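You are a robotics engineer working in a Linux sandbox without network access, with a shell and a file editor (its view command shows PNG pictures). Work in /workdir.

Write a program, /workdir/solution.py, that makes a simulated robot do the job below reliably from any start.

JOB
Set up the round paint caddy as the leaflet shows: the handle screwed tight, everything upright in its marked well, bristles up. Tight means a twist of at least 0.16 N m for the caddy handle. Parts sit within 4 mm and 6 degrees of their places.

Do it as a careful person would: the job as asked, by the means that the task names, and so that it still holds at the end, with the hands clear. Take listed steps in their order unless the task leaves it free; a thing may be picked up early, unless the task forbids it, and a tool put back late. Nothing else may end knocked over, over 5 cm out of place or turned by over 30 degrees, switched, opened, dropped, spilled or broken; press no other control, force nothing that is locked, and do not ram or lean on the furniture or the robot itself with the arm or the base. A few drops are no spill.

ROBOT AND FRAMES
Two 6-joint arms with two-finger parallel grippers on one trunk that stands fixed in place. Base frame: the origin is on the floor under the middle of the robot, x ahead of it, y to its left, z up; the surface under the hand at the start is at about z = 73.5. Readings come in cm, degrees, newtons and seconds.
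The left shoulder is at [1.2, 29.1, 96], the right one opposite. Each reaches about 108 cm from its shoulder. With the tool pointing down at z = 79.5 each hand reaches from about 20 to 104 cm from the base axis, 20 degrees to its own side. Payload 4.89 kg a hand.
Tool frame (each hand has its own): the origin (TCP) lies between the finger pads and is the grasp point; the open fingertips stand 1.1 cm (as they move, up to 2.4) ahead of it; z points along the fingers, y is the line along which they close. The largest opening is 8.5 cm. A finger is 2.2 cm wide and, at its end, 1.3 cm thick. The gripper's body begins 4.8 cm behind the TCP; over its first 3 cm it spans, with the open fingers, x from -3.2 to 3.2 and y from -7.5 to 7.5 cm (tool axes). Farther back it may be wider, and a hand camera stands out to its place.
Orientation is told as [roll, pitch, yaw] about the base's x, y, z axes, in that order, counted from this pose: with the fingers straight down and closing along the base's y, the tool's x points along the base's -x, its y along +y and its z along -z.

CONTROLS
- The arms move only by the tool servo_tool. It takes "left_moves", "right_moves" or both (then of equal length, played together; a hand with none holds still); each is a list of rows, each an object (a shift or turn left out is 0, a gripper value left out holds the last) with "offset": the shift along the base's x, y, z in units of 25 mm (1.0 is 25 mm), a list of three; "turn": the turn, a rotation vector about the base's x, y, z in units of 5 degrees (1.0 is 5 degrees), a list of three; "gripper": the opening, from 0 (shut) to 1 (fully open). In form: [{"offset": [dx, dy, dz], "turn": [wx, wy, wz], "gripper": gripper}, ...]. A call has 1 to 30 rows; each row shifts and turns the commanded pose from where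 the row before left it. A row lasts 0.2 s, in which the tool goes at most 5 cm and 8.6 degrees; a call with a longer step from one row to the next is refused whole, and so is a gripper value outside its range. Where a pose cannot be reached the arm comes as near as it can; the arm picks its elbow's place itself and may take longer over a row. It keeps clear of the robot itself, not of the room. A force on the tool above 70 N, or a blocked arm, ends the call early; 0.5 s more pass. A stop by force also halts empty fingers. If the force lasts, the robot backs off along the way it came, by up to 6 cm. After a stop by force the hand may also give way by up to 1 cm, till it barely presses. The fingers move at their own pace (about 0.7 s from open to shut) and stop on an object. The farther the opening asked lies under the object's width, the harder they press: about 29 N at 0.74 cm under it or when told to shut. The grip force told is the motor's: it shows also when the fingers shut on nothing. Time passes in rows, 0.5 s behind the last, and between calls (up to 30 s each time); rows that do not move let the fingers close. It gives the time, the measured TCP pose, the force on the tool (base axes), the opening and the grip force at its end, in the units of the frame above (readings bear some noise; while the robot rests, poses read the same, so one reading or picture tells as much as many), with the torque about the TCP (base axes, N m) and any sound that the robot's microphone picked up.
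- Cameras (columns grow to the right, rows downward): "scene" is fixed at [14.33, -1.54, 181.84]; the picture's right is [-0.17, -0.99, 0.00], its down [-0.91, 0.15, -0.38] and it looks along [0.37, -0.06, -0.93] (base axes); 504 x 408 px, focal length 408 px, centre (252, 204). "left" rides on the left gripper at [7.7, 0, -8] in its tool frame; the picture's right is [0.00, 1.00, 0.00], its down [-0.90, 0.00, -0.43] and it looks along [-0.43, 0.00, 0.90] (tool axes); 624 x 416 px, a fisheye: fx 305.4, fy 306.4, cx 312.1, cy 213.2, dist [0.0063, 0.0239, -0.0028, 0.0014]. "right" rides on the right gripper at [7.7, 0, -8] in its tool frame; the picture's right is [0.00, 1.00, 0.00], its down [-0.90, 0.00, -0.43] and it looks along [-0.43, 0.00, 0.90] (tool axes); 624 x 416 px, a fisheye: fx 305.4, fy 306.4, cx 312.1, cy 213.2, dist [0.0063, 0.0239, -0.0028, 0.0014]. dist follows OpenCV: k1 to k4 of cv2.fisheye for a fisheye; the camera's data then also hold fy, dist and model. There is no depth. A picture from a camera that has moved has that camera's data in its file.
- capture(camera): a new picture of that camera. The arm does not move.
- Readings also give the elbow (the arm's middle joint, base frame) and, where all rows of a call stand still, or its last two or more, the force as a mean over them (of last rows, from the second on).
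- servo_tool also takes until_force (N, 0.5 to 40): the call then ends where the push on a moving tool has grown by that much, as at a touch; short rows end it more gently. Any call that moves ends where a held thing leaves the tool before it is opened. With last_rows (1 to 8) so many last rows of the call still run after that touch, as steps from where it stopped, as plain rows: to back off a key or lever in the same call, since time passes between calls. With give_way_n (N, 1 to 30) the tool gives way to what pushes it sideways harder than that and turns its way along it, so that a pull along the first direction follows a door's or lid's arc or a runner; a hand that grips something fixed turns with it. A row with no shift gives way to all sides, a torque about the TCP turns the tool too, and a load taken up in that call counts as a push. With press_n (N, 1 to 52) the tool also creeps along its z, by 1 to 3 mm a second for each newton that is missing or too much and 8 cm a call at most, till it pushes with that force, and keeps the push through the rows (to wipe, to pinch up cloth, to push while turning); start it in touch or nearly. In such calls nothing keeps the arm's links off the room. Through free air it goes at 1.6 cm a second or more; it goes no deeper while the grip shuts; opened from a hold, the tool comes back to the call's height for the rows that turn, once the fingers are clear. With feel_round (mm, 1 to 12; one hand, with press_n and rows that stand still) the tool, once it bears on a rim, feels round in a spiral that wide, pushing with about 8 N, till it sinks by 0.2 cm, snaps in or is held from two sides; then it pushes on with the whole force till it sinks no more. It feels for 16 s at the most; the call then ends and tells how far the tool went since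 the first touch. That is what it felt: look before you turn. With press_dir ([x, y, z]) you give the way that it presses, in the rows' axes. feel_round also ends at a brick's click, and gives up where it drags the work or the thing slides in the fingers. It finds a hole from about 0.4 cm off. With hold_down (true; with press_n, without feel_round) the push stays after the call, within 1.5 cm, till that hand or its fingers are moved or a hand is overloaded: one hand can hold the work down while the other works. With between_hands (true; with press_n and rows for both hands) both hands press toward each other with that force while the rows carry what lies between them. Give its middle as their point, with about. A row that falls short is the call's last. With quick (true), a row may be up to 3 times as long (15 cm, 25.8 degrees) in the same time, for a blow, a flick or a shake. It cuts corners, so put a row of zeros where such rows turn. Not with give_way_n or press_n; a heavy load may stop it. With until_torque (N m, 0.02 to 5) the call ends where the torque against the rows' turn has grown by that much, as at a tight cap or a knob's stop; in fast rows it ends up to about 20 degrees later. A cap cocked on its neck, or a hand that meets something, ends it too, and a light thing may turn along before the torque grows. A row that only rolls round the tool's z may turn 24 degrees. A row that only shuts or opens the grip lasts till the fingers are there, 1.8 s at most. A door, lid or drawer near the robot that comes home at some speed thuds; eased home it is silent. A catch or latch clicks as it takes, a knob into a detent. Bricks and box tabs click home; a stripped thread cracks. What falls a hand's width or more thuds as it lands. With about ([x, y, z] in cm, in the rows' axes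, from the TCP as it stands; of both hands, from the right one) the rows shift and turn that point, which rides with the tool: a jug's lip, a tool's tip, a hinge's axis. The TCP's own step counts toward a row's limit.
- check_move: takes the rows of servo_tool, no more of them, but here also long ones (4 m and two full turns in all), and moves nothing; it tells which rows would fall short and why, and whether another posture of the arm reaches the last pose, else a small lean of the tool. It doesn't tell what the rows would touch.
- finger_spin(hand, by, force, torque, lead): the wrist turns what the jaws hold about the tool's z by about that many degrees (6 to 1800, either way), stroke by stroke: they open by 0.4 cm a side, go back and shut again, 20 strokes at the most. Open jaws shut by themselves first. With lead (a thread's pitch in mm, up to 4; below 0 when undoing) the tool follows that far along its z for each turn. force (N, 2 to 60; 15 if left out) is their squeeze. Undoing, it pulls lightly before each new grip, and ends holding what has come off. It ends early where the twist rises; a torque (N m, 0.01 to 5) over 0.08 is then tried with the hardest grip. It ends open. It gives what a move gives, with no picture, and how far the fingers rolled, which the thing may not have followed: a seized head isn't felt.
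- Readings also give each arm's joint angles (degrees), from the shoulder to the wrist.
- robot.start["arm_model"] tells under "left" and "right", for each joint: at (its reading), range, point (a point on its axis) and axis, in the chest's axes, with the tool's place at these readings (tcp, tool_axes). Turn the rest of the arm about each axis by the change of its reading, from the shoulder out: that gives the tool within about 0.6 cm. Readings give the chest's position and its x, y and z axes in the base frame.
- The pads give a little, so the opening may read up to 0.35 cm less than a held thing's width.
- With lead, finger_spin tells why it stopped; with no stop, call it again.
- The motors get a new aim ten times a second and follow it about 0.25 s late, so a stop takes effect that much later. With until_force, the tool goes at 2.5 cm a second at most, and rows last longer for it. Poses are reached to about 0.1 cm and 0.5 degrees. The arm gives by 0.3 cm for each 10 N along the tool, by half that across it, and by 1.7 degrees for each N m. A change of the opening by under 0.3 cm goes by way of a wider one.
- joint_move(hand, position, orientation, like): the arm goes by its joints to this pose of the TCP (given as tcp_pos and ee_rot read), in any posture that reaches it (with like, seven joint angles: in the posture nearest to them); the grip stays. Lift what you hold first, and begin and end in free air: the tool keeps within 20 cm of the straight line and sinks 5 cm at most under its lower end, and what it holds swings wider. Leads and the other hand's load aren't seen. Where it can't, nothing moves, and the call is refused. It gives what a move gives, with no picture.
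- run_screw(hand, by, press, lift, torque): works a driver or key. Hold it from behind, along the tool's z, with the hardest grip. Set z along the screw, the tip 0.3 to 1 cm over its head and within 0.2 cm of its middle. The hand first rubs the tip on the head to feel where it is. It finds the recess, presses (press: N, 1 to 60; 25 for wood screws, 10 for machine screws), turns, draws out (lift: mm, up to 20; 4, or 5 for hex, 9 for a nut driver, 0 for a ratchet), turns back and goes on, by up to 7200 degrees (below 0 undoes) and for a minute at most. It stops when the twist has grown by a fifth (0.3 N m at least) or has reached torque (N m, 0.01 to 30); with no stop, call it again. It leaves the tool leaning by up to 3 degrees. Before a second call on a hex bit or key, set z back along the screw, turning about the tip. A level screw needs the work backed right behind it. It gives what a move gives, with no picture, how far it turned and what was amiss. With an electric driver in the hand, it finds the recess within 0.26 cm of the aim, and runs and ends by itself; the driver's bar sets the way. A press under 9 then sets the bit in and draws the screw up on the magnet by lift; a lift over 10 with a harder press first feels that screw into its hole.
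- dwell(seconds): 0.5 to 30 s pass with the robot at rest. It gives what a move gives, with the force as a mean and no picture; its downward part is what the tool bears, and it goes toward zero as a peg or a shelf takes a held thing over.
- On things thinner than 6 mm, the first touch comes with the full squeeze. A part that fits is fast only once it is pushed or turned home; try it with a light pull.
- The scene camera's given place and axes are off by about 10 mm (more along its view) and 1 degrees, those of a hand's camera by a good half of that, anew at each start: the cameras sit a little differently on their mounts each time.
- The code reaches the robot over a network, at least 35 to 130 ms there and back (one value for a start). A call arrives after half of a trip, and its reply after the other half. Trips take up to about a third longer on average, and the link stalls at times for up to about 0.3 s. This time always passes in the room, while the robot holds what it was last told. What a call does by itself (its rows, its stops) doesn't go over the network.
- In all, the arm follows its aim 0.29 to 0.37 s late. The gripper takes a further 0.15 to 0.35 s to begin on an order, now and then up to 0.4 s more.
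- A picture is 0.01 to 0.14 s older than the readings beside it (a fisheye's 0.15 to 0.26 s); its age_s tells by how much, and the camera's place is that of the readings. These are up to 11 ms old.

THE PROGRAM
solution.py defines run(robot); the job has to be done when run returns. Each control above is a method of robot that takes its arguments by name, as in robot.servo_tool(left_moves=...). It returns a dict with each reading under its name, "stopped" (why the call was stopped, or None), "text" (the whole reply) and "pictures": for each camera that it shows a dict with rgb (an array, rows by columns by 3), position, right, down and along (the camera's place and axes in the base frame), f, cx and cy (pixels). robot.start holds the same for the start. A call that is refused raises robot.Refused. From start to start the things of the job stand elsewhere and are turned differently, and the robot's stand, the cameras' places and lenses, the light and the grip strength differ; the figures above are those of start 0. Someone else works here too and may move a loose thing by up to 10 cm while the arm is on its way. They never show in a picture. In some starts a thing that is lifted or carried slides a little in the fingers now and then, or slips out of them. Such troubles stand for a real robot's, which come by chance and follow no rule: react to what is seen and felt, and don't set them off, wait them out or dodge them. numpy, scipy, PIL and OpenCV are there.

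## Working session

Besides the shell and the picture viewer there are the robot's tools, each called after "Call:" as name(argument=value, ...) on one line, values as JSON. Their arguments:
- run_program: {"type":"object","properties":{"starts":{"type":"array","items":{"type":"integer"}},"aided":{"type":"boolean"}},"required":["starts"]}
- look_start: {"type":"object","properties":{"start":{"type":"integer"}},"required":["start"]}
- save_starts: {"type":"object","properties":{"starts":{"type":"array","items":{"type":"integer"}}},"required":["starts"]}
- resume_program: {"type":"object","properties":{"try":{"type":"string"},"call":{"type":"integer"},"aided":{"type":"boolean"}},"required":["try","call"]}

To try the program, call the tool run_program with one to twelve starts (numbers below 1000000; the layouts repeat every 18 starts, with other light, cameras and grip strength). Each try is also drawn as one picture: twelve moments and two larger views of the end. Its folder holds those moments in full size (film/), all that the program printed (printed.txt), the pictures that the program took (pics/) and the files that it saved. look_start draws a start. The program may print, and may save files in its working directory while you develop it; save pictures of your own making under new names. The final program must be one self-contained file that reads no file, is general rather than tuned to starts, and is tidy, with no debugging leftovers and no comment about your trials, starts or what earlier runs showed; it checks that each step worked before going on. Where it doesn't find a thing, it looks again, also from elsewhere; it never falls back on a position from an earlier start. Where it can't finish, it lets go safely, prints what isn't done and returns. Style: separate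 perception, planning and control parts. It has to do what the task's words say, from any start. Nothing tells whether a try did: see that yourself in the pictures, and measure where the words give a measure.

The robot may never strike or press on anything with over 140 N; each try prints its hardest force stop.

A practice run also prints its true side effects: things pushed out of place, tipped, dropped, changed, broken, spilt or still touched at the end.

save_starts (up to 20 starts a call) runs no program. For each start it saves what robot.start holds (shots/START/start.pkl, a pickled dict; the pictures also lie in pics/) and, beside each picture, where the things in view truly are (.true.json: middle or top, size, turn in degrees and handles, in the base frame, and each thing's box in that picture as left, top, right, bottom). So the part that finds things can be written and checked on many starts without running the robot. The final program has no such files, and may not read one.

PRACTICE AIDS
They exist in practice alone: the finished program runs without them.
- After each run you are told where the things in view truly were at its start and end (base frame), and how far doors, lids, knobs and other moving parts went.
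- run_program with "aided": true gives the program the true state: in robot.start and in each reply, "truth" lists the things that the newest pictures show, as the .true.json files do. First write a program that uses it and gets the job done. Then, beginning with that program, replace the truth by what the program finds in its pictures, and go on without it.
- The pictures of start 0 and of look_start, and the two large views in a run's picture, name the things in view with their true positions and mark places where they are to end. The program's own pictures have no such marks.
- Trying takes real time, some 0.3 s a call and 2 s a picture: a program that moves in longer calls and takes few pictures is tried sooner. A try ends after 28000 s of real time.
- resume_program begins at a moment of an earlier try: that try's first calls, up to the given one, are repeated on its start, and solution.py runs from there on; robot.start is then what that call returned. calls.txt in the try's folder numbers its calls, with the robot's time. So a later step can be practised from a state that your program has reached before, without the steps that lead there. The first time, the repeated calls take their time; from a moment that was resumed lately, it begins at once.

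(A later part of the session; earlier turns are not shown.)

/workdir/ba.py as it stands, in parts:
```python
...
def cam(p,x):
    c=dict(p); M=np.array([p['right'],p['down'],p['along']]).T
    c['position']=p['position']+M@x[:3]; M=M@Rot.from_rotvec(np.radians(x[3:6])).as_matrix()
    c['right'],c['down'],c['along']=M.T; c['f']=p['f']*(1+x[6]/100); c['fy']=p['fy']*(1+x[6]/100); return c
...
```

View /workdir/v/a.png

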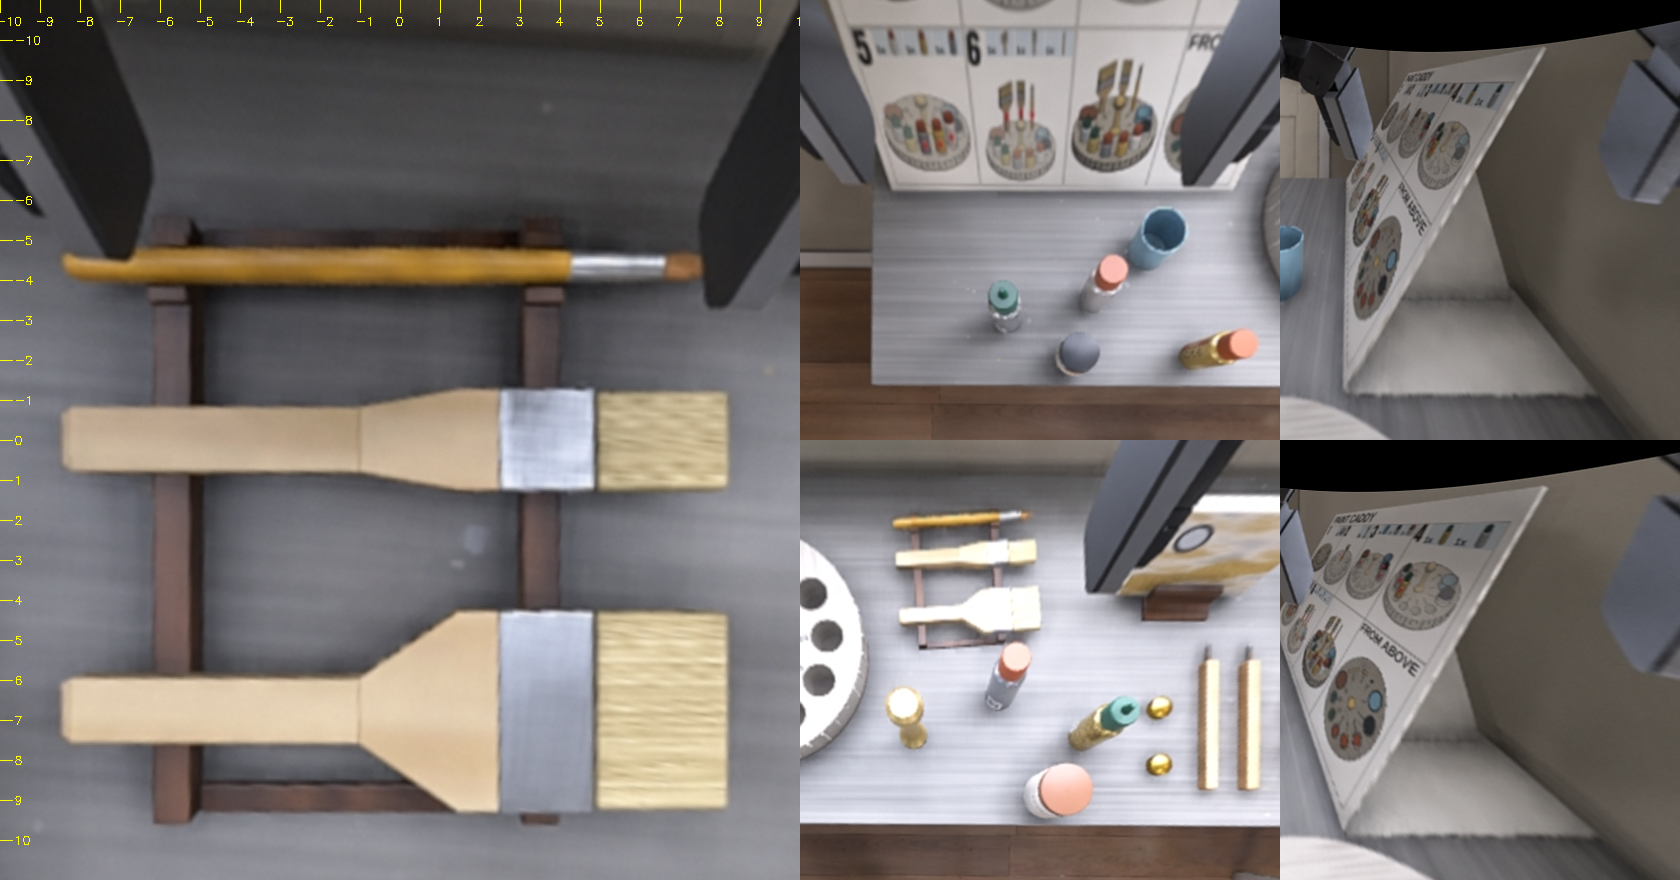

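```bash
cd /workdir
mkdir -p src; cat > src/p0_base.py <<'E'
"""Sets up the round paint caddy as its leaflet shows.

Lengths are in cm, angles in degrees, forces in N; places are in the robot's base frame.
Parts of this file: geometry, dimensions, perception, planning, control, the job.
"""
from dataclasses import dataclass, field
from functools import lru_cache

import cv2
import numpy as np
from scipy import ndimage
from scipy.optimize import least_squares
from scipy.spatial.transform import Rotation


# ======================================================================================
# Geometry
# ======================================================================================

X, Y, Z = np.eye(3)
FINGERS_DOWN = np.diag([-1.0, 1.0, -1.0])
HANDS = ("left", "right")
SIDE = {"left": 1.0, "right": -1.0}
OTHER = {"left": "right", "right": "left"}


class Trouble(Exception):
    """A step did not work."""


def unit(v):
    return v / (np.linalg.norm(v, axis=-1, keepdims=True) + 1e-12)


def heading(angle):
    """The level unit vector(s) at an angle from the x axis."""
    a = np.radians(angle)
    return np.stack([np.cos(a), np.sin(a), np.zeros_like(a)], axis=-1)


def bearing(v):
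    return float(np.degrees(np.arctan2(v[1], v[0])))


def wrapped(angle):
    return (angle + 180.0) % 360.0 - 180.0


def angle_between(a, b):
    return float(np.degrees(np.arccos(np.clip(unit(a) @ unit(b), -1.0, 1.0))))


def turn(rotation_vector):
    return Rotation.from_rotvec(rotation_vector, degrees=True).as_matrix()


def turn_vector(matrix):
    return Rotation.from_matrix(matrix).as_rotvec(degrees=True)


def turn_onto(a, b):
    """The shortest rotation that takes direction a to direction b."""
    return turn(unit(np.cross(a, b)) * angle_between(a, b))


def axes_from(z, y):
    """Axes with this z, and a y as near to the given one as can be."""
    z = unit(z)
    x = unit(np.cross(y, z))
    return np.column_stack([x, np.cross(z, x), z])


def tool_axes(yaw, lean=0.0):
    """Fingers down; with a lean above 0 the wrist leans to the camera's side."""
    return turn(Z * yaw) @ turn(-Y * lean) @ FINGERS_DOWN


class Pose:
    """A place and axes. pose @ pose composes; pose @ points maps points out of the frame."""

    def __init__(self, place=(0.0, 0.0, 0.0), axes=None):
        self.place = np.array(place, float)
        self.axes = np.eye(3) if axes is None else np.array(axes, float)

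    x = property(lambda self: self.axes[:, 0])
    y = property(lambda self: self.axes[:, 1])
    z = property(lambda self: self.axes[:, 2])

    def __matmul__(self, other):
        if isinstance(other, Pose):
            return Pose(self @ other.place, self.axes @ other.axes)
        return np.asarray(other, float) @ self.axes.T + self.place

    def inverse(self):
        return Pose(-self.place @ self.axes, self.axes.T)

    def shifted(self, shift):
        return Pose(self.place + shift, self.axes)

    def at_height(self, z):
        return self.shifted(Z * (z - self.place[2]))


@dataclass
class Solid:
    """A box with these half sizes or, if round, a cylinder along the z of its pose."""
    pose: Pose
    half: tuple
    round: bool = False

    def distance(self, points):
        q = np.abs((points - self.pose.place) @ self.pose.axes)
        if self.round:
            q = np.stack([np.hypot(q[..., 0], q[..., 1]), q[..., 2]], axis=-1) - self.half[1:]
        else:
            q = q - self.half
        return np.linalg.norm(np.maximum(q, 0.0), axis=-1) + np.minimum(q.max(axis=-1), 0.0)

    def surface(self, step):
        """Points on the surface, about a step apart."""
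        ticks = [np.linspace(-h, h, int(np.ceil(2 * h / step)) + 1) for h in self.half]
        if self.round:
            ring = heading(np.linspace(0, 360, max(6, int(6.3 * self.half[0] / step)), endpoint=False)) * self.half[0]
            ends = [ring * share + Z * z for share in (0.0, 0.5) for z in (-self.half[2], self.half[2])]
            return self.pose @ np.unique(np.vstack([ring + Z * z for z in ticks[2]] + ends), axis=0)
        grid = np.stack(np.meshgrid(*ticks), axis=-1).reshape(-1, 3)
        return self.pose @ grid[np.isclose(np.abs(grid), self.half).any(axis=1)]

    def moved(self, pose):
        return Solid(pose @ self.pose, self.half, self.round)


def box(low, high):
    low, high = np.array(low, float), np.array(high, float)
    return Solid(Pose((low + high) / 2), tuple(np.abs(high - low) / 2))


def rod(start, end, radius):
    start, end = np.array(start, float), np.array(end, float)
    along = end - start
    axes = axes_from(along, np.eye(3)[np.argmin(np.abs(along))])
    return Solid(Pose((start + end) / 2, axes), (radius, radius, np.linalg.norm(along) / 2), True)


# ======================================================================================
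# Dimensions of the kit, the workplace and the robot
# ======================================================================================

TABLE_Z = 73.5
CADDY_RADIUS, CADDY_HEIGHT, STUD_HEIGHT = 13.2, 4.4, 1.3
CADDY_TOP = TABLE_Z + CADDY_HEIGHT
WELL_CIRCLE = 9.4
WELL_DEPTH = 3.5
SLOT_HALF = (0.44, 0.84)            # along the caddy's radius, and across it
TIGHT_TORQUE = 0.16


@dataclass(frozen=True)
class Part:
    """A part of the kit. Its frame has the origin in its foot and z up along it as it stands."""
    name: str
    kind: str
    well_angle: float               # where its well lies on the caddy; None for the stud
    well_radius: float              # None for a slot
    sections: tuple                 # (half width, from z, to z), from the foot up

    height = property(lambda self: self.sections[-1][2])
    radius = property(lambda self: max(section[0] for section in self.sections))
    flat = property(lambda self: self.kind == "chip brush")
    is_brush = property(lambda self: self.kind.endswith("brush"))

    def solids(self):
        if self.flat:
            return [box((-BRUSH_HALF_THICK, -r, low), (BRUSH_HALF_THICK, r, high)) for r, low, high in self.sections]
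        return [rod(Z * low, Z * high, r) for r, low, high in self.sections]


BRUSH_HALF_THICK = 0.42
METALLIC = ((1.73, 0.0, 7.5), (1.4, 7.7, 10.2))
GLITTER = ((1.73, 0.0, 7.8), (1.38, 8.0, 10.2), (0.4, 10.2, 11.6))
HANDLE = Part("caddy handle", "handle", None, None, ((1.7, 0.0, 0.6), (0.85, 0.6, 9.1), (1.8, 9.1, 11.2)))
VESSELS = (
    Part("mixing beaker", "beaker", 42.0, 2.55, ((2.5, 0.0, 5.6),)),
    Part("flake pot", "pot", 5.0, 2.28, ((2.2, 0.0, 5.1), (2.08, 5.2, 6.6))),
    Part("base coat jar", "jar", 172.0, 2.88, ((2.8, 0.0, 5.8), (2.72, 5.9, 7.4))),
    Part("gold glitter", "glitter", 239.0, 1.81, GLITTER),
    Part("silver glitter", "glitter", 208.0, 1.81, GLITTER),
    Part("pearl metallic", "metallic", 332.0, 1.81, METALLIC),
    Part("gold metallic", "metallic", 301.0, 1.81, METALLIC),
    Part("silver metallic", "metallic", 270.0, 1.81, METALLIC),
)
BRUSHES = (
    Part("wide brush", "chip brush", 133.0, None, ((0.8, 0.0, 7.4), (1.7, 7.4, 8.6), (2.55, 8.6, 16.8))),
    Part("narrow brush", "chip brush", 99.0, None, ((0.8, 0.0, 7.4), (1.05, 7.4, 8.6), (1.3, 8.6, 16.8))),
    Part("fine brush", "round brush", 74.0, 0.45, ((0.4, 0.0, 16.8),)),
)
STANDING_PARTS = (HANDLE,) + VESSELS
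PARTS = STANDING_PARTS + BRUSHES    # in the order of the leaflet's steps


def seat_of(part):
    """The pose in which a part sits, in the caddy's frame (origin in the middle of its top)."""
    if part is HANDLE:
        return Pose()
    return Pose(heading(part.well_angle) * WELL_CIRCLE - Z * WELL_DEPTH, turn(Z * part.well_angle))


def furniture(corner):
    """The fixed surroundings, given the table's front left corner."""
    lean = turn(Y * 30.0)
    leaflet = Solid(Pose(np.array([23.1, -23.6, 0.0]) + lean @ (1.0, 0.0, 15.5), lean), (1.0, 22.5, 15.5))
    return [solid.moved(corner) for solid in (
        box((0.0, 0.0, -4.0), (46.0, -200.0, 0.0)),                 # table
        box((45.5, 30.0, 0.0), (60.0, -200.0, 120.0)),              # wall
        box((38.7, -43.0, 11.6), (50.0, -200.0, 14.5)),             # window sill
        leaflet,
        box((28.1, -104.6, 0.0), (30.1, -120.2, 12.0)),             # framed picture
        box((25.4, -108.2, 0.0), (32.8, -116.6, 3.2)),              # its holder
        box((5.0, -109.0, 0.0), (24.0, -135.0, 2.0)),               # easel parts
        box((23.0, -124.0, 0.0), (46.0, -175.0, 27.0)),             # easel leaflet
    )]


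FULL_OPENING = 8.5
CAMERA_IN_TOOL = Pose((7.7, 0.0, -8.0), axes_from(np.array([-0.43, 0.0, 0.9]), np.array([-0.9, 0.0, -0.43])))
BASE_AXIS = np.array([6.0, 42.0, 96.0])     # of the left arm, at the shoulder's height
UPPER_ARM, FOREARM, WRIST_OFFSET, WRIST_LINK, TOOL_LENGTH = 42.5, 39.2, 13.4, 10.0, 24.2


def fingertip_reach(opening):
    """How far the fingertips stand ahead of the TCP; they advance as the hand shuts."""
    return 1.1 + 0.94 * (np.sqrt(5.715 ** 2 - (opening / 2 - 0.5) ** 2) - 4.31)


def finger_solids(opening):
    tip, inner = fingertip_reach(opening), opening / 2
    return [solid for s in (-1, 1) for solid in (
        box((-1.1, s * inner, tip - 3.8), (1.1, s * (inner + 1.35), tip)),
        box((-1.4, s * inner, tip - 6.0), (1.4, s * (inner + 2.0), tip - 3.0)),
        box((-1.95, s * 0.9, -6.5), (1.95, s * (inner + 1.0), tip - 4.6)),
        box((-1.4, s * inner, -6.5), (1.4, s * (inner + 3.2), tip - 4.4)))]


def hand_solids(opening):
    """The gripper with its camera, in the tool's frame."""
    knuckles = max(6.4, opening / 2 + 3.3)
    return finger_solids(opening) + [
        box((-3.2, -3.7, -7.8), (3.2, 3.7, -4.8)),
        box((-1.6, -knuckles, -9.6), (1.6, knuckles, -4.8)),
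        rod(-7.8 * Z, -TOOL_LENGTH * Z, 4.2),
        box((3.0, -1.2, -13.5), (8.0, 1.2, -9.5)),
        box((-2.3, -2.3, -3.6), (2.3, 2.3, 0.2)).moved(CAMERA_IN_TOOL)]
E
cat > src/p1a_views.py <<'E'


# ======================================================================================
# Perception: pictures
# ======================================================================================

class View:
    """A hand camera's picture. `mount` is the hand's shared estimate of how its camera really sits."""

    def __init__(self, picture, hand, tool, opening, mount):
        self.hand, self.tool, self.opening, self.mount = hand, tool, opening, mount
        self.rgb = np.asarray(picture["rgb"])
        self.nominal = Pose(picture["position"], np.column_stack([picture[k] for k in ("right", "down", "along")]))
        self.focal = np.array([picture["f"], picture["fy"]])
        self.centre = np.array([picture["cx"], picture["cy"]])
        self.distortion = np.asarray(picture["dist"])
        self.clear = self.unblocked()
        self.gain = np.full(3, 1.0 / max(np.median(self.rgb[self.clear]), 1.0), np.float32)

    def camera(self, mount=None):
        mount = self.mount if mount is None else mount
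        return self.nominal @ Pose(mount[:3], turn(mount[3:6]))

    def project(self, points, mount=None):
        """The pixels (column, row) at which points are seen."""
        camera = self.camera(mount)
        q = (np.asarray(points) - camera.place) @ camera.axes
        off_axis = np.hypot(q[..., 0], q[..., 1]) + 1e-9
        angle = np.minimum(np.arctan2(off_axis, q[..., 2]), 1.5)
        radius = angle * np.polyval(np.r_[self.distortion[::-1], 1.0], angle ** 2)
        return self.centre + self.focal * q[..., :2] * (radius / off_axis)[..., None]

    def unblocked(self):
        """The pixels that show the room, not the fingers or the lens's dark corners."""
        rows, columns = np.indices(self.rgb.shape[:2])
        clear = (np.hypot(columns - self.centre[0], rows - self.centre[1]) < 335).astype(np.uint8)
        for solid in finger_solids(self.opening):
            pixels = self.project(self.tool @ solid.surface(1.0))
            cv2.fillConvexPoly(clear, cv2.convexHull(pixels.astype(np.int32)), 0)
        return cv2.erode(clear, np.ones((7, 7), np.uint8), borderValue=0) > 0

    def read(self, image, pixels):
        """An image's values at pixels, given in an array of any shape."""
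        flat = pixels.reshape(-1, 2).astype(np.float32)
        block = np.pad(flat, ((0, -len(flat) % 256), (0, 0))).reshape(-1, 256, 2)
        values = cv2.remap(image.astype(np.float32), block, None, cv2.INTER_LINEAR)
        return values.reshape((-1,) + image.shape[2:])[:len(flat)].reshape(pixels.shape[:-1] + image.shape[2:])

    def shows(self, pixels):
        return self.read(self.clear, pixels) > 0.99

    def colours(self, pixels):
        """Colours on a scale on which the table top is (1, 1, 1)."""
        return self.read(self.rgb, pixels) * self.gain


def level_grid(low, high, step, z):
    """Points of a level plane, indexed by x and y."""
    xs, ys = np.meshgrid(np.arange(low[0], high[0], step), np.arange(low[1], high[1], step), indexing="ij")
    return np.stack([xs, ys, np.full_like(xs, z)], axis=-1)


def pixel_normals(view, points, outward, tangents):
    """The pixels of points on an outline, and the outline's outward normals in the picture."""
    pixels = view.project(points)
    along = view.project(points + 0.01 * tangents) - pixels
    normals = unit(np.stack([along[:, 1], -along[:, 0]], axis=-1))
    flip = np.sign(((view.project(points + 0.01 * outward) - pixels) * normals).sum(axis=1))
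    return pixels, normals * flip[:, None]


def find_edges(view, pixels, normals, reach, rise):
    """Looks along the normals for the strongest edges. `rise` turns colour profiles and their slopes
    into edge strengths. Gives the edges' pixels and strengths (0 where there is none to see)."""
    steps = np.arange(-reach - 2.0, reach + 2.01, 0.25)
    path = pixels[:, None] + steps[None, :, None] * normals[:, None]
    profiles = view.colours(path)
    slopes = 4.0 * ndimage.gaussian_filter1d(profiles, 3.0, axis=1, order=1)
    strength = rise(profiles, slopes) * view.shows(path)
    best = 8 + np.argmax(strength[:, 8:-8], axis=1)
    before, peak, after = (strength[np.arange(len(best)), best + k] for k in (-1, 0, 1))
    is_peak = (peak >= before) & (peak >= after) & (before > 0) & (after > 0)
    fraction = np.clip(0.5 * (before - after) / np.minimum(before - 2 * peak + after, -1e-9), -0.5, 0.5)
    return pixels + normals * (steps[best] + 0.25 * fraction)[:, None], peak * is_peak


# ======================================================================================
# Perception: the caddy, and the cameras' mounts
# ======================================================================================

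def caddy_pose(x, y, yaw, z=CADDY_TOP):
    return Pose((x, y, z), turn(Z * yaw))


def caddy_outline(wells):
    """Points on the caddy's rim and on the rims of these parts' wells, with normals into the wood."""
    ring = heading(np.arange(0, 360, 6.0))
    points, normals = [ring * CADDY_RADIUS], [-ring]
    for part in wells:
        mouth = seat_of(part).at_height(0.0)
        if part.well_radius:
            out = ring[::5 if part.is_brush else 2]
            rim = out * part.well_radius
        else:
            sides = [(X, 0.7 * k * SLOT_HALF[1] * Y + SLOT_HALF[0] * X) for k in np.linspace(-1, 1, 5)]
            sides += [(Y, 0.3 * k * SLOT_HALF[0] * X + SLOT_HALF[1] * Y) for k in (-1, 0, 1)]
            out, rim = (np.vstack([column, -column]) for column in np.transpose(sides, (1, 0, 2)))
        points.append(mouth @ rim)
        normals.append(out @ mouth.axes.T)
    return np.vstack(points), np.vstack(normals)


def spot_caddy(views, low, high):
    """The caddy's rough pose: its pattern of dark wells in a pale disc is sought in all turns.
    Gives the pose and the match (up to 1)."""
    step, margin = 0.4, 14.4
    grid = level_grid(np.subtract(low, margin), np.add(high, margin), step, CADDY_TOP)
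    local = level_grid((-margin, -margin), (margin + 0.1, margin + 0.1), step, 0.0)
    best = (-1.0, None)
    for view in views:
        pixels = view.project(grid)
        grey, seen = view.colours(pixels).mean(axis=-1), view.shows(pixels)
        grey = np.where(seen, grey, np.percentile(grey[seen], 70) if seen.any() else 0.0).astype(np.float32)
        detail = grey - cv2.GaussianBlur(grey, (0, 0), 8.0)
        for yaw in range(0, 360, 5):
            pattern = (np.linalg.norm(local, axis=-1) < CADDY_RADIUS) * 0.5 + 0.5
            for part in VESSELS:
                mouth = heading(part.well_angle + yaw) * WELL_CIRCLE
                pattern[np.linalg.norm(local - mouth, axis=-1) < part.well_radius] = 0.1
            pattern = (pattern - cv2.GaussianBlur(pattern, (0, 0), 8.0)).astype(np.float32)
            match = cv2.matchTemplate(detail, pattern, cv2.TM_CCOEFF_NORMED)
            i, j = np.unravel_index(np.argmax(match), match.shape)
            if match[i, j] > best[0]:
                best = (float(match[i, j]), caddy_pose(*(grid[i, j, :2] + margin), yaw))
    return best[1], best[0]


def fit_caddy(views, caddy, wells=PARTS[1:], calibrate=(), reaches=(8, 4, 2, 2), blockers=()):
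    """Fits the caddy's outline to the pictures, and with it the mounts of the hands in `calibrate`.
    Gives the pose and the share of the outline in sight that fits to a pixel."""
    outline, into_wood = caddy_outline(wells)
    mounts = {view.hand: view.mount for view in views}
    start = np.r_[caddy.place[:2], bearing(caddy.x)]
    values = np.concatenate([start] + [mounts[hand] for hand in calibrate])
    prior = np.r_[0.01, 0.01, 0.01, np.full(len(values) - 3, 0.3)]
    origin = np.r_[start, np.zeros(len(values) - 3)]

    def mount_of(view, v):
        return v[3 + 6 * calibrate.index(view.hand):][:6] if view.hand in calibrate else view.mount

    def misfit(v):
        points = caddy_pose(*v[:3]) @ outline
        return np.concatenate([((view.project(points[used], mount_of(view, v)) - edges) * normals).sum(axis=1)
                               for view, used, edges, normals in found] + [(v - origin) * prior])

    for reach in reaches:
        pose, found, in_sight = caddy_pose(*values[:3]), [], 0
        points, outward = pose @ outline, into_wood @ pose.axes.T
        for view in views:
            pixels, normals = pixel_normals(view, points, outward, np.cross(Z, outward))
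            edges, strength = find_edges(view, pixels, normals, reach, lambda _, slopes: slopes.mean(axis=-1))
            visible = view.shows(pixels) & ~hidden(view, points, blockers)
            used = visible & (strength > 0.06)
            found.append((view, used, edges[used], normals[used]))
            in_sight += visible.sum()
        values = least_squares(misfit, values, loss="cauchy", f_scale=0.2 * reach, max_nfev=12).x
        for index, hand in enumerate(calibrate):
            mounts[hand][:] = values[3 + 6 * index:][:6]
    fitting = (np.abs(misfit(values)[:-len(values)]) < 1.0).sum()
    return caddy_pose(*values[:3]), fitting / max(in_sight, 60)


def hidden(view, points, blockers):
    """Which points the camera sees only through, or close past, one of the solids."""
    sight = unit(view.camera().place - points)[:, None] * np.arange(0.5, 20.0, 0.7)[:, None] + points[:, None]
    result = np.zeros(len(points), bool)
    for solid in blockers:
        result |= solid.distance(sight).min(axis=1) < 0.35
    return result
E
cat > src/p2a_arm.py <<'E'


# ======================================================================================
# Planning: what the arms reach, and what they would touch
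# ======================================================================================

@dataclass
class Posture:
    """An arm with its elbow up: its joints' places, from the shoulder to the wrist."""
    chain: list
    stretch: float                  # from the shoulder to the forearm's end
    roll: float                     # the last joint
    bend: float                     # the last but one, 0 with the tool square to the elbow's axis

    @property
    def usable(self):
        return 26.0 < self.stretch < 81.0 and abs(self.roll) < 166.0 and abs(self.bend) < 68.0


def posture(hand, tool):
    side = SIDE[hand]
    base = BASE_AXIS * (1.0, side, 1.0)
    wrist = tool.place - TOOL_LENGTH * tool.z
    span = max(np.linalg.norm((wrist - base)[:2]), WRIST_OFFSET + 0.1)
    ahead = heading(bearing(wrist - base) + side * np.degrees(np.arcsin(WRIST_OFFSET / span)))
    across = np.cross(Z, ahead)
    link = unit(np.cross(tool.z, across))
    inward = -side * WRIST_OFFSET * across
    forearm_end = wrist - WRIST_LINK * link - inward
    stretch = float(np.linalg.norm(forearm_end - base))
    cosine = (stretch ** 2 + UPPER_ARM ** 2 - FOREARM ** 2) / (2 * stretch * UPPER_ARM)
    elbow = base + UPPER_ARM * turn(-across * np.degrees(np.arccos(np.clip(cosine, -1, 1)))) @ unit(forearm_end - base)
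    roll = np.degrees(np.arctan2(np.cross(link, tool.x) @ tool.z, -link @ tool.x))
    return Posture([base + inward, elbow + inward, elbow, forearm_end, forearm_end + inward, wrist],
                   stretch, float(roll), float(np.degrees(np.arcsin(np.clip(tool.z @ across, -1, 1)))))


LINK_RADII = (6.5, 6.5, 5.0, 5.0, 5.0)


def arm_solids(hand, tool, opening):
    """A whole arm as an obstacle."""
    chain = posture(hand, tool).chain
    links = [rod(a - 5.0 * unit(b - a), b + 5.0 * unit(b - a), r) for a, b, r in zip(chain, chain[1:], LINK_RADII)]
    return links + [solid.moved(tool) for solid in hand_solids(opening)]


@lru_cache(maxsize=None)
def hand_points(opening):
    return np.vstack([solid.surface(0.7 if index < 8 else 1.5) for index, solid in enumerate(hand_solids(opening))])


def gap(points, obstacles, enough=4.0):
    """The least distance between points and obstacles, counted up to `enough`."""
    middle = (points.min(axis=0) + points.max(axis=0)) / 2
    extent = np.linalg.norm(points - middle, axis=1).max()
    least = enough
    for solid in obstacles:
        if solid.distance(middle) < extent + least:
            least = min(least, solid.distance(points).min())
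    return float(least)


def clearance(hand, tools, opening, obstacles, load=None, enough=4.0):
    """The least room that the arm, the hand and its load (points in the tool's frame) have at these poses."""
    local = hand_points(round(opening, 1))
    if load is not None:
        local = np.vstack([local, load])
    least = enough
    for tool in tools:
        chain = np.array(posture(hand, tool).chain[2:])
        spine = np.vstack([np.linspace(a, b, 8) for a, b in zip(chain, chain[1:])])
        least = min(least, gap(tool @ local, obstacles, least), gap(spine, obstacles, least + 6.0) - 6.0)
    return least


def sweep(hand, start, end, shares=None):
    """Poses on the straight way between two, with the wrist rolling the way that its joint allows."""
    swing = turn_vector(turn_onto(start.z, end.z))
    twist = turn_vector(start.axes.T @ turn(-swing) @ end.axes)[2]
    wanted = posture(hand, start).roll - posture(hand, end).roll
    twist = wanted + wrapped(twist - wanted)
    if shares is None:
        steps = max(np.linalg.norm(end.place - start.place) / 2.5, np.hypot(np.linalg.norm(swing), twist) / 12.0)
        shares = np.linspace(0.0, 1.0, int(steps) + 2)[1:]
    return [Pose(start.place + s * (end.place - start.place), turn(swing * s) @ start.axes @ turn(Z * twist * s))
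            for s in shares]


def reachable(hand, tools):
    return all(posture(hand, tool).usable for tool in tools)


def camera_pose(place, yaw, dip):
    """The tool pose that puts the hand's camera at a place, looking `dip` degrees under the horizon."""
    axes = tool_axes(yaw, 64.5 - dip)
    return Pose(np.array(place) - axes @ CAMERA_IN_TOOL.place, axes)
E
cat > src/p3a_robot.py <<'E'


# ======================================================================================
# Control: moves and readings
# ======================================================================================

ROW_SHIFT, ROW_TURN, MOST_ROWS = 2.5, 5.0, 30


class Arm:
    """One arm. It keeps count of the commanded pose, from which the robot counts each row."""

    def __init__(self, body, hand):
        self.body, self.hand = body, hand
        self.mount = np.zeros(6)
        self.aim = self.tool

    def reading(self, name):
        return np.array(self.body.state[f"{self.hand}_{name}"], float)

    @property
    def tool(self):
        angles = Rotation.from_euler("xyz", self.reading("ee_rot"), degrees=True)
        return Pose(self.reading("tcp_pos"), angles.as_matrix() @ FINGERS_DOWN)

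    @property
    def opening(self):
        return float(self.reading("opening"))

    def play(self, rows, **options):
        """Plays rows. Gives the reason if the robot stopped early."""
        for first in range(0, len(rows), MOST_ROWS):
            stopped = self.body.call("servo_tool", **{f"{self.hand}_moves": rows[first:first + MOST_ROWS]}, **options)
            if stopped:
                self.aim = self.tool
                return stopped
        return None

    def rows_to(self, goal, stride):
        """Rows for a straight way that begins and ends gently; `stride` is the longest row."""
        way = [self.aim] + sweep(self.hand, self.aim, goal)
        turned = sum(np.linalg.norm(turn_vector(b.axes @ a.axes.T)) for a, b in zip(way, way[1:]))
        count = max(np.linalg.norm(goal.place - self.aim.place) / stride, turned / min(8.0, 3.0 * stride))
        speeds = np.ones(1) if count < 0.5 else np.r_[0.4, np.ones(int(np.ceil(count - 0.8))), 0.4]
        rows = []
        for pose in sweep(self.hand, self.aim, goal, np.cumsum(speeds) / speeds.sum()):
            rows.append({"offset": ((pose.place - self.aim.place) / ROW_SHIFT).tolist(),
                         "turn": (turn_vector(pose.axes @ self.aim.axes.T) / ROW_TURN).tolist()})
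            self.aim = pose
        return rows

    def move(self, *goals, stride=4.0, opening=None, **options):
        """Goes through the goals. Gives the reason if the robot stopped early."""
        rows = [row for goal in goals for row in self.rows_to(goal, stride)]
        if opening is not None:
            rows[0]["gripper"] = opening / FULL_OPENING
        stopped = self.play(rows, **options)
        if not stopped and np.linalg.norm(self.tool.place - self.aim.place) > 1.0:
            self.aim, stopped = self.tool, "the arm fell short"
        return stopped

    def grip(self, opening):
        self.play([{"gripper": float(np.clip(opening / FULL_OPENING, 0.0, 1.0))}])

    def force(self):
        self.body.call("dwell", seconds=0.5)
        return self.reading("mean force")

    def look(self):
        self.body.call("dwell", seconds=0.5)
        picture = self.body.robot.capture(camera=self.hand)["pictures"][self.hand]
        return View(picture, self.hand, self.tool, self.opening, self.mount)


class Body:
    """The robot with its latest readings."""

    def __init__(self, robot):
        self.robot, self.state = robot, robot.start
        self.arms = {hand: Arm(self, hand) for hand in HANDS}

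    def call(self, control, **arguments):
        try:
            self.state = getattr(self.robot, control)(**arguments)
        except self.robot.Refused as refusal:
            raise Trouble(f"{control} was refused: {refusal}") from refusal
        return self.state["stopped"]
E
cat > dev.py <<'E'


import pickle, sys
np.set_printoptions(precision=2, suppress=True, linewidth=160)
LOG = open('log.txt', 'w')
def log(*a):
    print(*a, file=LOG); LOG.flush()
VIEWS = []
def keep(view, tag):
    VIEWS.append(dict(tag=tag, hand=view.hand, tool=(view.tool.place, view.tool.axes), opening=view.opening, mount=view.mount.copy(), gain=view.gain.copy(),
        picture=dict(rgb=view.rgb, position=view.nominal.place, right=view.nominal.x, down=view.nominal.y, along=view.nominal.z, f=view.focal[0], fy=view.focal[1], cx=view.centre[0], cy=view.centre[1], dist=view.distortion)))
    return view
def dump(**k):
    pickle.dump(dict(views=VIEWS, **k), open('log.pkl', 'wb'))
def truth(body, name):
    return next(t for t in body.state['truth'] if all(w in t['name'] for w in name.split()))
def rd(arm):
    return f"{arm.tool.place} {arm.reading('ee_rot')} F{arm.reading('wrist_force')} T{arm.reading('ft_torque')} o{arm.opening} g{arm.reading('grasp_force')} t{arm.body.state['clock']}"
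E
cat > exp1.py <<'E'
def run(robot):
    body=Body(robot); L,R=body.arms['left'],body.arms['right']
    t=truth(body,'paint caddy'); T0=robot.start['truth']
    for a in (L,R):
        a.move(a.aim.at_height(107),Pose((52,SIDE[a.hand]*42,107),FINGERS_DOWN))
    views=[]
    for a in (L,R):
        s=SIDE[a.hand]
        a.move(camera_pose((52,s*8,114),0,68)); v=keep(a.look(),'first'); views.append(v)
        if a is L:
            caddy,m=spot_caddy([v],(48,-25),(95,25)); log('spot',caddy.place,bearing(caddy.x),m,t)
            caddy,q=fit_caddy([v],caddy,reaches=(8,4)); log(caddy.place,bearing(caddy.x),q)
        c=caddy.place
        for off,yaw,dip in (((-9,0,19),0,64.5),((-3,11,24),-75,64.5),((-3,-11,24),75,64.5)):
            g=camera_pose(c+off,yaw,dip); p=posture(a.hand,g)
            a.move(g); views.append(keep(a.look(),'calib')); log(a.hand,p.roll,p.stretch,p.bend,a.reading('joint angles'),p.chain[2],a.reading('elbow'))
        a.move(Pose((52,s*42,107),FINGERS_DOWN))
        caddy,q=fit_caddy(views,caddy,calibrate=HANDS[:1+(a is R)],reaches=(14,10,5,3,2)); log(caddy.place,bearing(caddy.x),q,L.mount,R.mount)
    dump(truth=T0,caddy=(caddy.place,caddy.axes))
    # handle
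    h=next(t for t in T0 if t['name']=='caddy handle'); foot=np.array(h['centre'][:2]+[TABLE_Z])
    g=Pose(foot+Z*11.2,tool_axes(0))
    R.move(g.shifted(8*Z),opening=6); keep(R.look(),'hover'); R.move(g,stride=1.5); R.grip(0); log('held',rd(R))
    held=R.tool.inverse()@Pose(foot); log(held.place)
    R.move(g.shifted(10*Z),stride=2); log('weight',R.force())
    up=Pose(caddy.place+Z*2.0)@held.inverse()
    R.move(up.shifted(5*Z),up,stride=2); keep(R.look(),'over'); log('foot',(R.tool@held).place-caddy.place)
    s=R.move(up.shifted(-2.5*Z),stride=0.2,until_force=4); log(s,(R.tool@held).place-caddy.place,rd(R))
    log(R.force())
    for i in range(6):
        body.call('finger_spin',hand='right',by=360,force=20,torque=0.22,lead=1.0)
        log(body.state['text'].split('left_tcp')[0],body.state['text'].split('chest axes')[-1],rd(R),body.state['stopped']); log(truth(body,'handle'),truth(body,'paint caddy'))
        if i==0: log(body.state['text'])
        if body.state['stopped']: break
    R.aim=R.tool
    R.move(R.aim.shifted(8*Z),opening=8.5); keep(R.look(),'after'); log(truth(body,'handle'),truth(body,'paint caddy'))
    dump(truth=T0,caddy=(caddy.place,caddy.axes))
E
cat src/p0* src/p1* src/p2* src/p3* dev.py exp1.py > solution.py; python3 -m py_compile solution.py
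```

```text
(no output)
```

Call:
run_program(starts=[1], aided=true)

```text
start 1: the program ran to its end; ended at 217 s after 48 calls; force stops 0; side effects: none; picture: runs/007_start1/film.png
truly, at the start (base frame, cm): round paint caddy middle [70.0, 10.1, 76.3], turned -92.0 degrees; sealed base coat jar middle [57.9, -11.2, 77.2], turned 10.0 degrees; sealed silver glitter bottle middle [57.5, 33.5, 79.3], turned 127.0 degrees; sealed gold glitter bottle middle [59.0, -21.6, 79.3], turned -149.0 degrees; sealed silver metallic bottle middle [65.4, -31.7, 78.6], turned 179.0 degrees; sealed gold metallic bottle middle [65.0, 47.3, 78.6], turned 63.0 degrees; sealed pearl metallic bottle middle [57.5, 41.2, 78.6], turned -107.0 degrees; sealed flake pot middle [68.6, 32.1, 76.8], turned -98.0 degrees; blue mixing beaker middle [65.3, 57.5, 76.3], turned -167.0 degrees; fine detail brush middle [85.6, -14.6, 75.1], turned -2.0 degrees; narrow chip brush middle [81.1, -14.4, 75.1], turned -2.0 degrees; wide chip brush middle [74.3, -14.1, 75.1], turned -2.0 degrees; caddy handle middle [64.8, -14.9, 79.1], turned 82.0 degrees; leaflet middle [83.1, 48.2, 86.8], turned -90.0 degrees; little moon picture middle [79.5, -41.5, 79.8], turned -90.0 degrees; brass knob middle [65.0, -39.5, 74.4], turned 90.0 degrees
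truly, at the end (base frame, cm): round paint caddy middle [70.0, 10.1, 76.3], turned -92.0 degrees; sealed base coat jar middle [57.9, -11.2, 77.2], turned 10.0 degrees; sealed silver glitter bottle middle [57.5, 33.5, 79.3], turned 127.0 degrees; sealed gold glitter bottle middle [59.0, -21.6, 79.3], turned -149.0 degrees; sealed silver metallic bottle middle [65.4, -31.7, 78.6], turned 179.0 degrees; sealed gold metallic bottle middle [65.0, 47.3, 78.6], turned 63.0 degrees; sealed pearl metallic bottle middle [57.5, 41.2, 78.6], turned -107.0 degrees; sealed flake pot middle [68.6, 32.1, 76.8], turned -98.0 degrees; blue mixing beaker middle [65.3, 57.5, 76.3], turned -167.0 degrees; fine detail brush middle [85.6, -14.6, 75.1], turned -2.0 degrees; narrow chip brush middle [81.1, -14.4, 75.1], turned -2.0 degrees; wide chip brush middle [74.3, -14.1, 75.1], turned -2.0 degrees; caddy handle middle [70.0, 10.1, 83.5], turned -37.0 degrees; brush rest middle [79.2, -13.3, 74.3], turned -92.0 degrees; leaflet middle [83.1, 48.2, 86.8], turned -90.0 degrees
```

```bash
cd /workdir; cat runs/007*/log.txt | grep -v '^left_\|^chest' | cut -c1-400
```

```text
spot [69.6 10.2 77.9] -95.0 0.752968966960907 {'name': 'round paint caddy', 'centre': [70.0, 10.1, 76.3], 'size': [26.4, 26.4, 5.7], 'yaw': -92.0, 'tilt': 0, 'foot_top_z': [73.5, 79.2]}
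[69.68 10.35 77.9 ] -92.5588949363412 0.39244186046511625
left 15.858225665073252 61.09419752679509 0.0 [ 15.8  34.3   0.   83.2 117.4  89.9  15.9] [ 28.96  35.48 131.17] [ 28.78  34.81 131.19]
left -62.1108135015921 61.46730226590573 0.0 [ 12.8  29.8   0.   82.5 112.2  90.  -62.3] [ 26.53  37.3  132.91] [ 26.29  36.69 132.96]
left 93.5866748822316 64.5279223069289 0.0 [ 18.6  34.    0.   75.6 109.7  90.   93.5] [ 28.47  34.44 131.27] [ 28.15  33.92 131.41]
[69.91 10.12 77.9 ] -91.98493459581296 0.9955156950672646 [-0.1  -0.2   1.13 -0.59 -0.26 -0.6 ] [0. 0. 0. 0. 0. 0.]
right -30.30924296135904 72.40249626384387 0.0 [ 30.3  49.6   0.   55.9 105.3  89.8  30.4] [ 34.08 -25.59 123.36] [ 33.34 -25.14 123.65]
right -107.33811639401308 76.20615666412598 0.0 [ 32.3  52.8   0.   42.7  95.6  89.9 107.4] [ 34.64 -23.87 121.64] [ 34.32 -23.24 121.45]
right 47.041013569387204 71.81086722698909 0.0 [ 27.9  44.6   0.   57.6 102.3  89.9 -47. ] [ 32.46 -27.95 126.14] [ 31.85 -27.31 126.3 ]
[69.91 10.14 77.9 ] -92.18117131884786 0.9950626661602735 [-0.08 -0.19  1.13 -0.57 -0.27 -0.39] [ 0.22 -0.67 -0.08 -0.26 -0.36  0.57]
held [ 64.83 -14.92  84.64] [-0.2 -0.1  0.1] F[ 0.7  0.2 -0.1] T[-0.03 -0.02 -0.01] o3.57 g30.3 t56.9
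[ 0.05  0.06 11.14]
weight [ 0.08 -0.12 -0.74]
foot [0.01 0.03 1.86]
stopped in row 6 (right hand): the force on the tool changed by as much as was asked; the commanded pose now lies on the row's line, as far along as the tool got [-0.04 -0.05  1.32] [69.9  10.06 90.36] [-0.1 -0.1  0.1] F[-0.1 -0.4  0.3] T[-0.01  0.04  0.  ] o3.57 g30.9 t67.6
[-0.31 -0.08  0.71]
clock: 99.6
 : [[1.0, 0.0, 0.0], [0.0, 1.0, 0.0], [0.0, 0.0, 1.0]]
fingers rolled: 360.0
strokes: 4 [70.01 10.15 90.25] [-0.8 -0.2  0.3] F[-0.2 -0.6 -0.1] T[ 0.02 -0.02  0.04] o5.23 g0.1 t99.6 None
{'name': 'caddy handle', 'centre': [70.0, 10.1, 83.9], 'size': [3.6, 3.6, 11.2], 'yaw': 81.0, 'tilt': 0, 'foot_top_z': [78.3, 89.5]} {'name': 'round paint caddy', 'centre': [70.0, 10.1, 76.3], 'size': [26.4, 26.4, 5.7], 'yaw': -92.0, 'tilt': 0, 'foot_top_z': [73.5, 79.2]}
clock: 99.6
right_tcp_pos: [70.01, 10.15, 90.25]
right_ee_rot: [-0.8, -0.2, 0.3]
right_wrist_force: [-0.2, -0.6, -0.1]
right_mean force: [0.19, 0.14, -0.07]
right_ft_torque: [0.02, -0.02, 0.04]
right_opening: 5.23
right_grasp_force: 0.1
right_joint angles: [30.1, 51.5, 0.0, 50.3, 101.6, 90.8, 29.8]
right_elbow: [34.63, -24.8, 122.42]
fingers rolled: 360.0
strokes: 4
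clock: 132.6
 : [[1.0, 0.0, 0.0], [0.0, 1.0, 0.0], [0.0, 0.0, 1.0]]
fingers rolled: 360.0
strokes: 4 [70.02 10.14 90.21] [-1.  -0.4  0.4] F[ 0.   0.  -0.1] T[-0.01 -0.02 -0.02] o5.32 g0.0 t132.6 None
{'name': 'caddy handle', 'centre': [70.0, 10.1, 83.8], 'size': [3.6, 3.6, 11.2], 'yaw': 79.0, 'tilt': 0, 'foot_top_z': [78.2, 89.4]} {'name': 'round paint caddy', 'centre': [70.0, 10.1, 76.3], 'size': [26.4, 26.4, 5.7], 'yaw': -92.0, 'tilt': 0, 'foot_top_z': [73.5, 79.2]}
clock: 165.2
 : [[1.0, 0.0, 0.0], [0.0, 1.0, 0.0], [0.0, 0.0, 1.0]]
fingers rolled: 360.0
strokes: 4 [70.   10.15 90.05] [-0.8 -0.2  0.3] F[0.1 0.5 0.2] T[-0.03  0.01  0.  ] o5.32 g0.2 t165.2 None
{'name': 'caddy handle', 'centre': [70.0, 10.1, 83.7], 'size': [3.6, 3.6, 11.2], 'yaw': 77.0, 'tilt': 0, 'foot_top_z': [78.1, 89.3]} {'name': 'round paint caddy', 'centre': [70.0, 10.1, 76.3], 'size': [26.4, 26.4, 5.7], 'yaw': -92.0, 'tilt': 0, 'foot_top_z': [73.5, 79.2]}
clock: 197.4
 : [[1.0, 0.0, 0.0], [0.0, 1.0, 0.0], [0.0, 0.0, 1.0]]
fingers rolled: 360.0
strokes: 4 [70.   10.16 89.95] [-0.8 -0.2  0.2] F[0.4 0.1 0. ] T[0.01 0.   0.01] o5.22 g0.1 t197.4 None
{'name': 'caddy handle', 'centre': [70.0, 10.1, 83.5], 'size': [3.6, 3.6, 11.2], 'yaw': 76.0, 'tilt': 0, 'foot_top_z': [77.9, 89.1]} {'name': 'round paint caddy', 'centre': [70.0, 10.1, 76.3], 'size': [26.4, 26.4, 5.7], 'yaw': -92.0, 'tilt': 0, 'foot_top_z': [73.5, 79.2]}
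clock: 214.1
 : [[1.0, 0.0, 0.0], [0.0, 1.0, 0.0], [0.0, 0.0, 1.0]]
fingers rolled: 77.0
strokes: 3
stopped: the twist at the wrist rose to the torque asked for [70.   10.14 89.92] [   0.1   -0.6 -111.8] F[ 0.4 -0.1 -1.1] T[-0.01  0.02  0.  ] o5.22 g0.0 t214.1 the twist at the wrist rose to the torque asked for
{'name': 'caddy handle', 'centre': [70.0, 10.1, 83.5], 'size': [3.6, 3.6, 11.2], 'yaw': -37.0, 'tilt': 0, 'foot_top_z': [77.9, 89.1]} {'name': 'round paint caddy', 'centre': [70.0, 10.1, 76.3], 'size': [26.4, 26.4, 5.7], 'yaw': -92.0, 'tilt': 0, 'foot_top_z': [73.5, 79.2]}
{'name': 'caddy handle', 'centre': [70.0, 10.1, 83.5], 'size': [3.6, 3.6, 11.2], 'yaw': -37.0, 'tilt': 0, 'foot_top_z': [77.9, 89.1]} {'name': 'round paint caddy', 'centre': [70.0, 10.1, 76.3], 'size': [26.4, 26.4, 5.7], 'yaw': -92.0, 'tilt': 0, 'foot_top_z': [73.5, 79.2]}
```

```bash
cd /workdir
cat > exp2.py <<'E'
def run(robot):
    body=Body(robot); L,R=body.arms['left'],body.arms['right']
    T0=robot.start['truth']
    L.mount[:]=[-0.013,-0.134,1.16,-0.46,-0.425,-0.138]; R.mount[:]=[0.287,-0.702,-0.1,-0.29,-0.495,0.809]
    caddy=caddy_pose(69.925,10.159,-92.44)
    R.move(Pose((52,-42,107),FINGERS_DOWN))
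    a=L
    for part,nm,gz in ((VESSELS[6],'gold metallic',10.2),(VESSELS[0],'beaker',5.9),(VESSELS[1],'flake',7.2)):
        h=next(t for t in T0 if nm in t['name']); foot=np.array(h['centre'][:2]+[TABLE_Z])
        g=Pose(foot+Z*gz,tool_axes(0))
        a.move(a.aim.at_height(97),g.at_height(97),g.shifted(7*Z),opening=6.5); keep(a.look(),'hover'); a.move(g,stride=1.5); a.grip(0); log('held',nm,rd(a))
        held=a.tool.inverse()@Pose(foot); log(held.place)
        a.move(g.at_height(97),stride=2); log('weight',a.force())
        mouth=(caddy@seat_of(part)).at_height(CADDY_TOP).place
        up=Pose(mouth+Z*0.7)@held.inverse()
        a.move(up.at_height(97),up,stride=2); keep(a.look(),'over')
        offs=[(0,0),(.1,0),(.17,0),(.25,0),(.4,0),(-.12,0),(-.2,0),(0,.12),(0,.2),(0,-.2),(0,-.4)] if 'gold' in nm else [(0,0),(.15,0),(-.15,0),(0,.25)]
        for o in offs:
            u=up.shifted((*o,0)); a.move(u); e0=(a.tool@held).place-mouth
            s=a.move(u.shifted(-(5.5 if o==(0,0) else 2.2)*Z),stride=0.25,until_force=5); log(o,e0,(a.tool@held).place-mouth,bool(s),a.reading('wrist_force'),a.reading('ft_torque'))
            if s and o!=(0,0):
                a.play([{}]*5,press_n=6); a.aim=a.tool; log('    press',(a.tool@held).place-mouth,a.reading('mean force'),a.reading('ft_torque'),a.reading('ee_rot'))
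            a.move(u,stride=1)
        u=up.shifted((.25,.2,0)); a.move(u); a.move(u.shifted(-2*Z),stride=.25,until_force=5)
        a.play([{}]*5,press_n=8,feel_round=5); a.aim=a.tool; log('feel',(a.tool@held).place-mouth,rd(a),body.state['text'].split('chest axes')[-1][55:],body.state['stopped'])
        s=a.move(a.aim.shifted(-4.5*Z),stride=0.4,until_force=8); log('down',(a.tool@held).place-mouth,rd(a))
        a.grip(2*part.sections[-1][0]+1); a.move(a.aim.shifted(8*Z)); keep(a.look(),'after'); log(truth(body,nm),mouth,truth(body,'paint caddy'))
    dump(truth=T0)
E
cat src/p0* src/p1* src/p2* src/p3* dev.py exp2.py > solution.py; python3 -m py_compile solution.py
```

```text
(no output)
```

Call:
run_program(starts=[1], aided=true)

```text
start 1: the program ran to its end; ended at 242 s after 122 calls; force stops 0; side effects: none; picture: runs/008_start1/film.png
truly, at the start (base frame, cm): round paint caddy middle [70.0, 10.1, 76.3], turned -92.0 degrees; sealed base coat jar middle [57.9, -11.2, 77.2], turned 10.0 degrees; sealed silver glitter bottle middle [57.5, 33.5, 79.3], turned 127.0 degrees; sealed gold glitter bottle middle [59.0, -21.6, 79.3], turned -149.0 degrees; sealed silver metallic bottle middle [65.4, -31.7, 78.6], turned 179.0 degrees; sealed gold metallic bottle middle [65.0, 47.3, 78.6], turned 63.0 degrees; sealed pearl metallic bottle middle [57.5, 41.2, 78.6], turned -107.0 degrees; sealed flake pot middle [68.6, 32.1, 76.8], turned -98.0 degrees; blue mixing beaker middle [65.3, 57.5, 76.3], turned -167.0 degrees; fine detail brush middle [85.6, -14.6, 75.1], turned -2.0 degrees; narrow chip brush middle [81.1, -14.4, 75.1], turned -2.0 degrees; wide chip brush middle [74.3, -14.1, 75.1], turned -2.0 degrees; caddy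 handle middle [64.8, -14.9, 79.1], turned 82.0 degrees; leaflet middle [83.1, 48.2, 86.8], turned -90.0 degrees; little moon picture middle [79.5, -41.5, 79.8], turned -90.0 degrees; brass knob middle [65.0, -39.5, 74.4], turned 90.0 degrees
truly, at the end (base frame, cm): round paint caddy middle [69.9, 10.1, 76.3], turned -93.0 degrees; sealed base coat jar middle [57.9, -11.2, 77.2], turned 10.0 degrees; sealed silver glitter bottle middle [57.5, 33.5, 79.3], turned 127.0 degrees; sealed gold glitter bottle middle [59.0, -21.6, 79.3], turned -149.0 degrees; sealed silver metallic bottle middle [65.4, -31.7, 78.6], turned 179.0 degrees; sealed gold metallic bottle middle [65.9, 6.2, 79.6], turned 99.0 degrees; sealed pearl metallic bottle middle [57.5, 41.2, 78.6], turned -107.0 degrees; sealed flake pot middle [70.3, 0.7, 78.0], turned -97.0 degrees; blue mixing beaker middle [75.9, 2.8, 77.5], turned -164.0 degrees; fine detail brush middle [85.6, -14.6, 75.1], turned -2.0 degrees; narrow chip brush middle [81.1, -14.4, 75.1], turned -2.0 degrees; wide chip brush middle [74.3, -14.1, 75.1], turned -2.0 degrees; caddy handle middle [64.8, -14.9, 79.1], turned 82.0 degrees; brush rest middle [79.2, -13.3, 74.3], turned -92.0 degrees; brass knob middle [58.0, -39.5, 74.4], turned 90.0 degrees; easel mast middle [64.0, -45.5, 74.2], turned -90.0 degrees
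```

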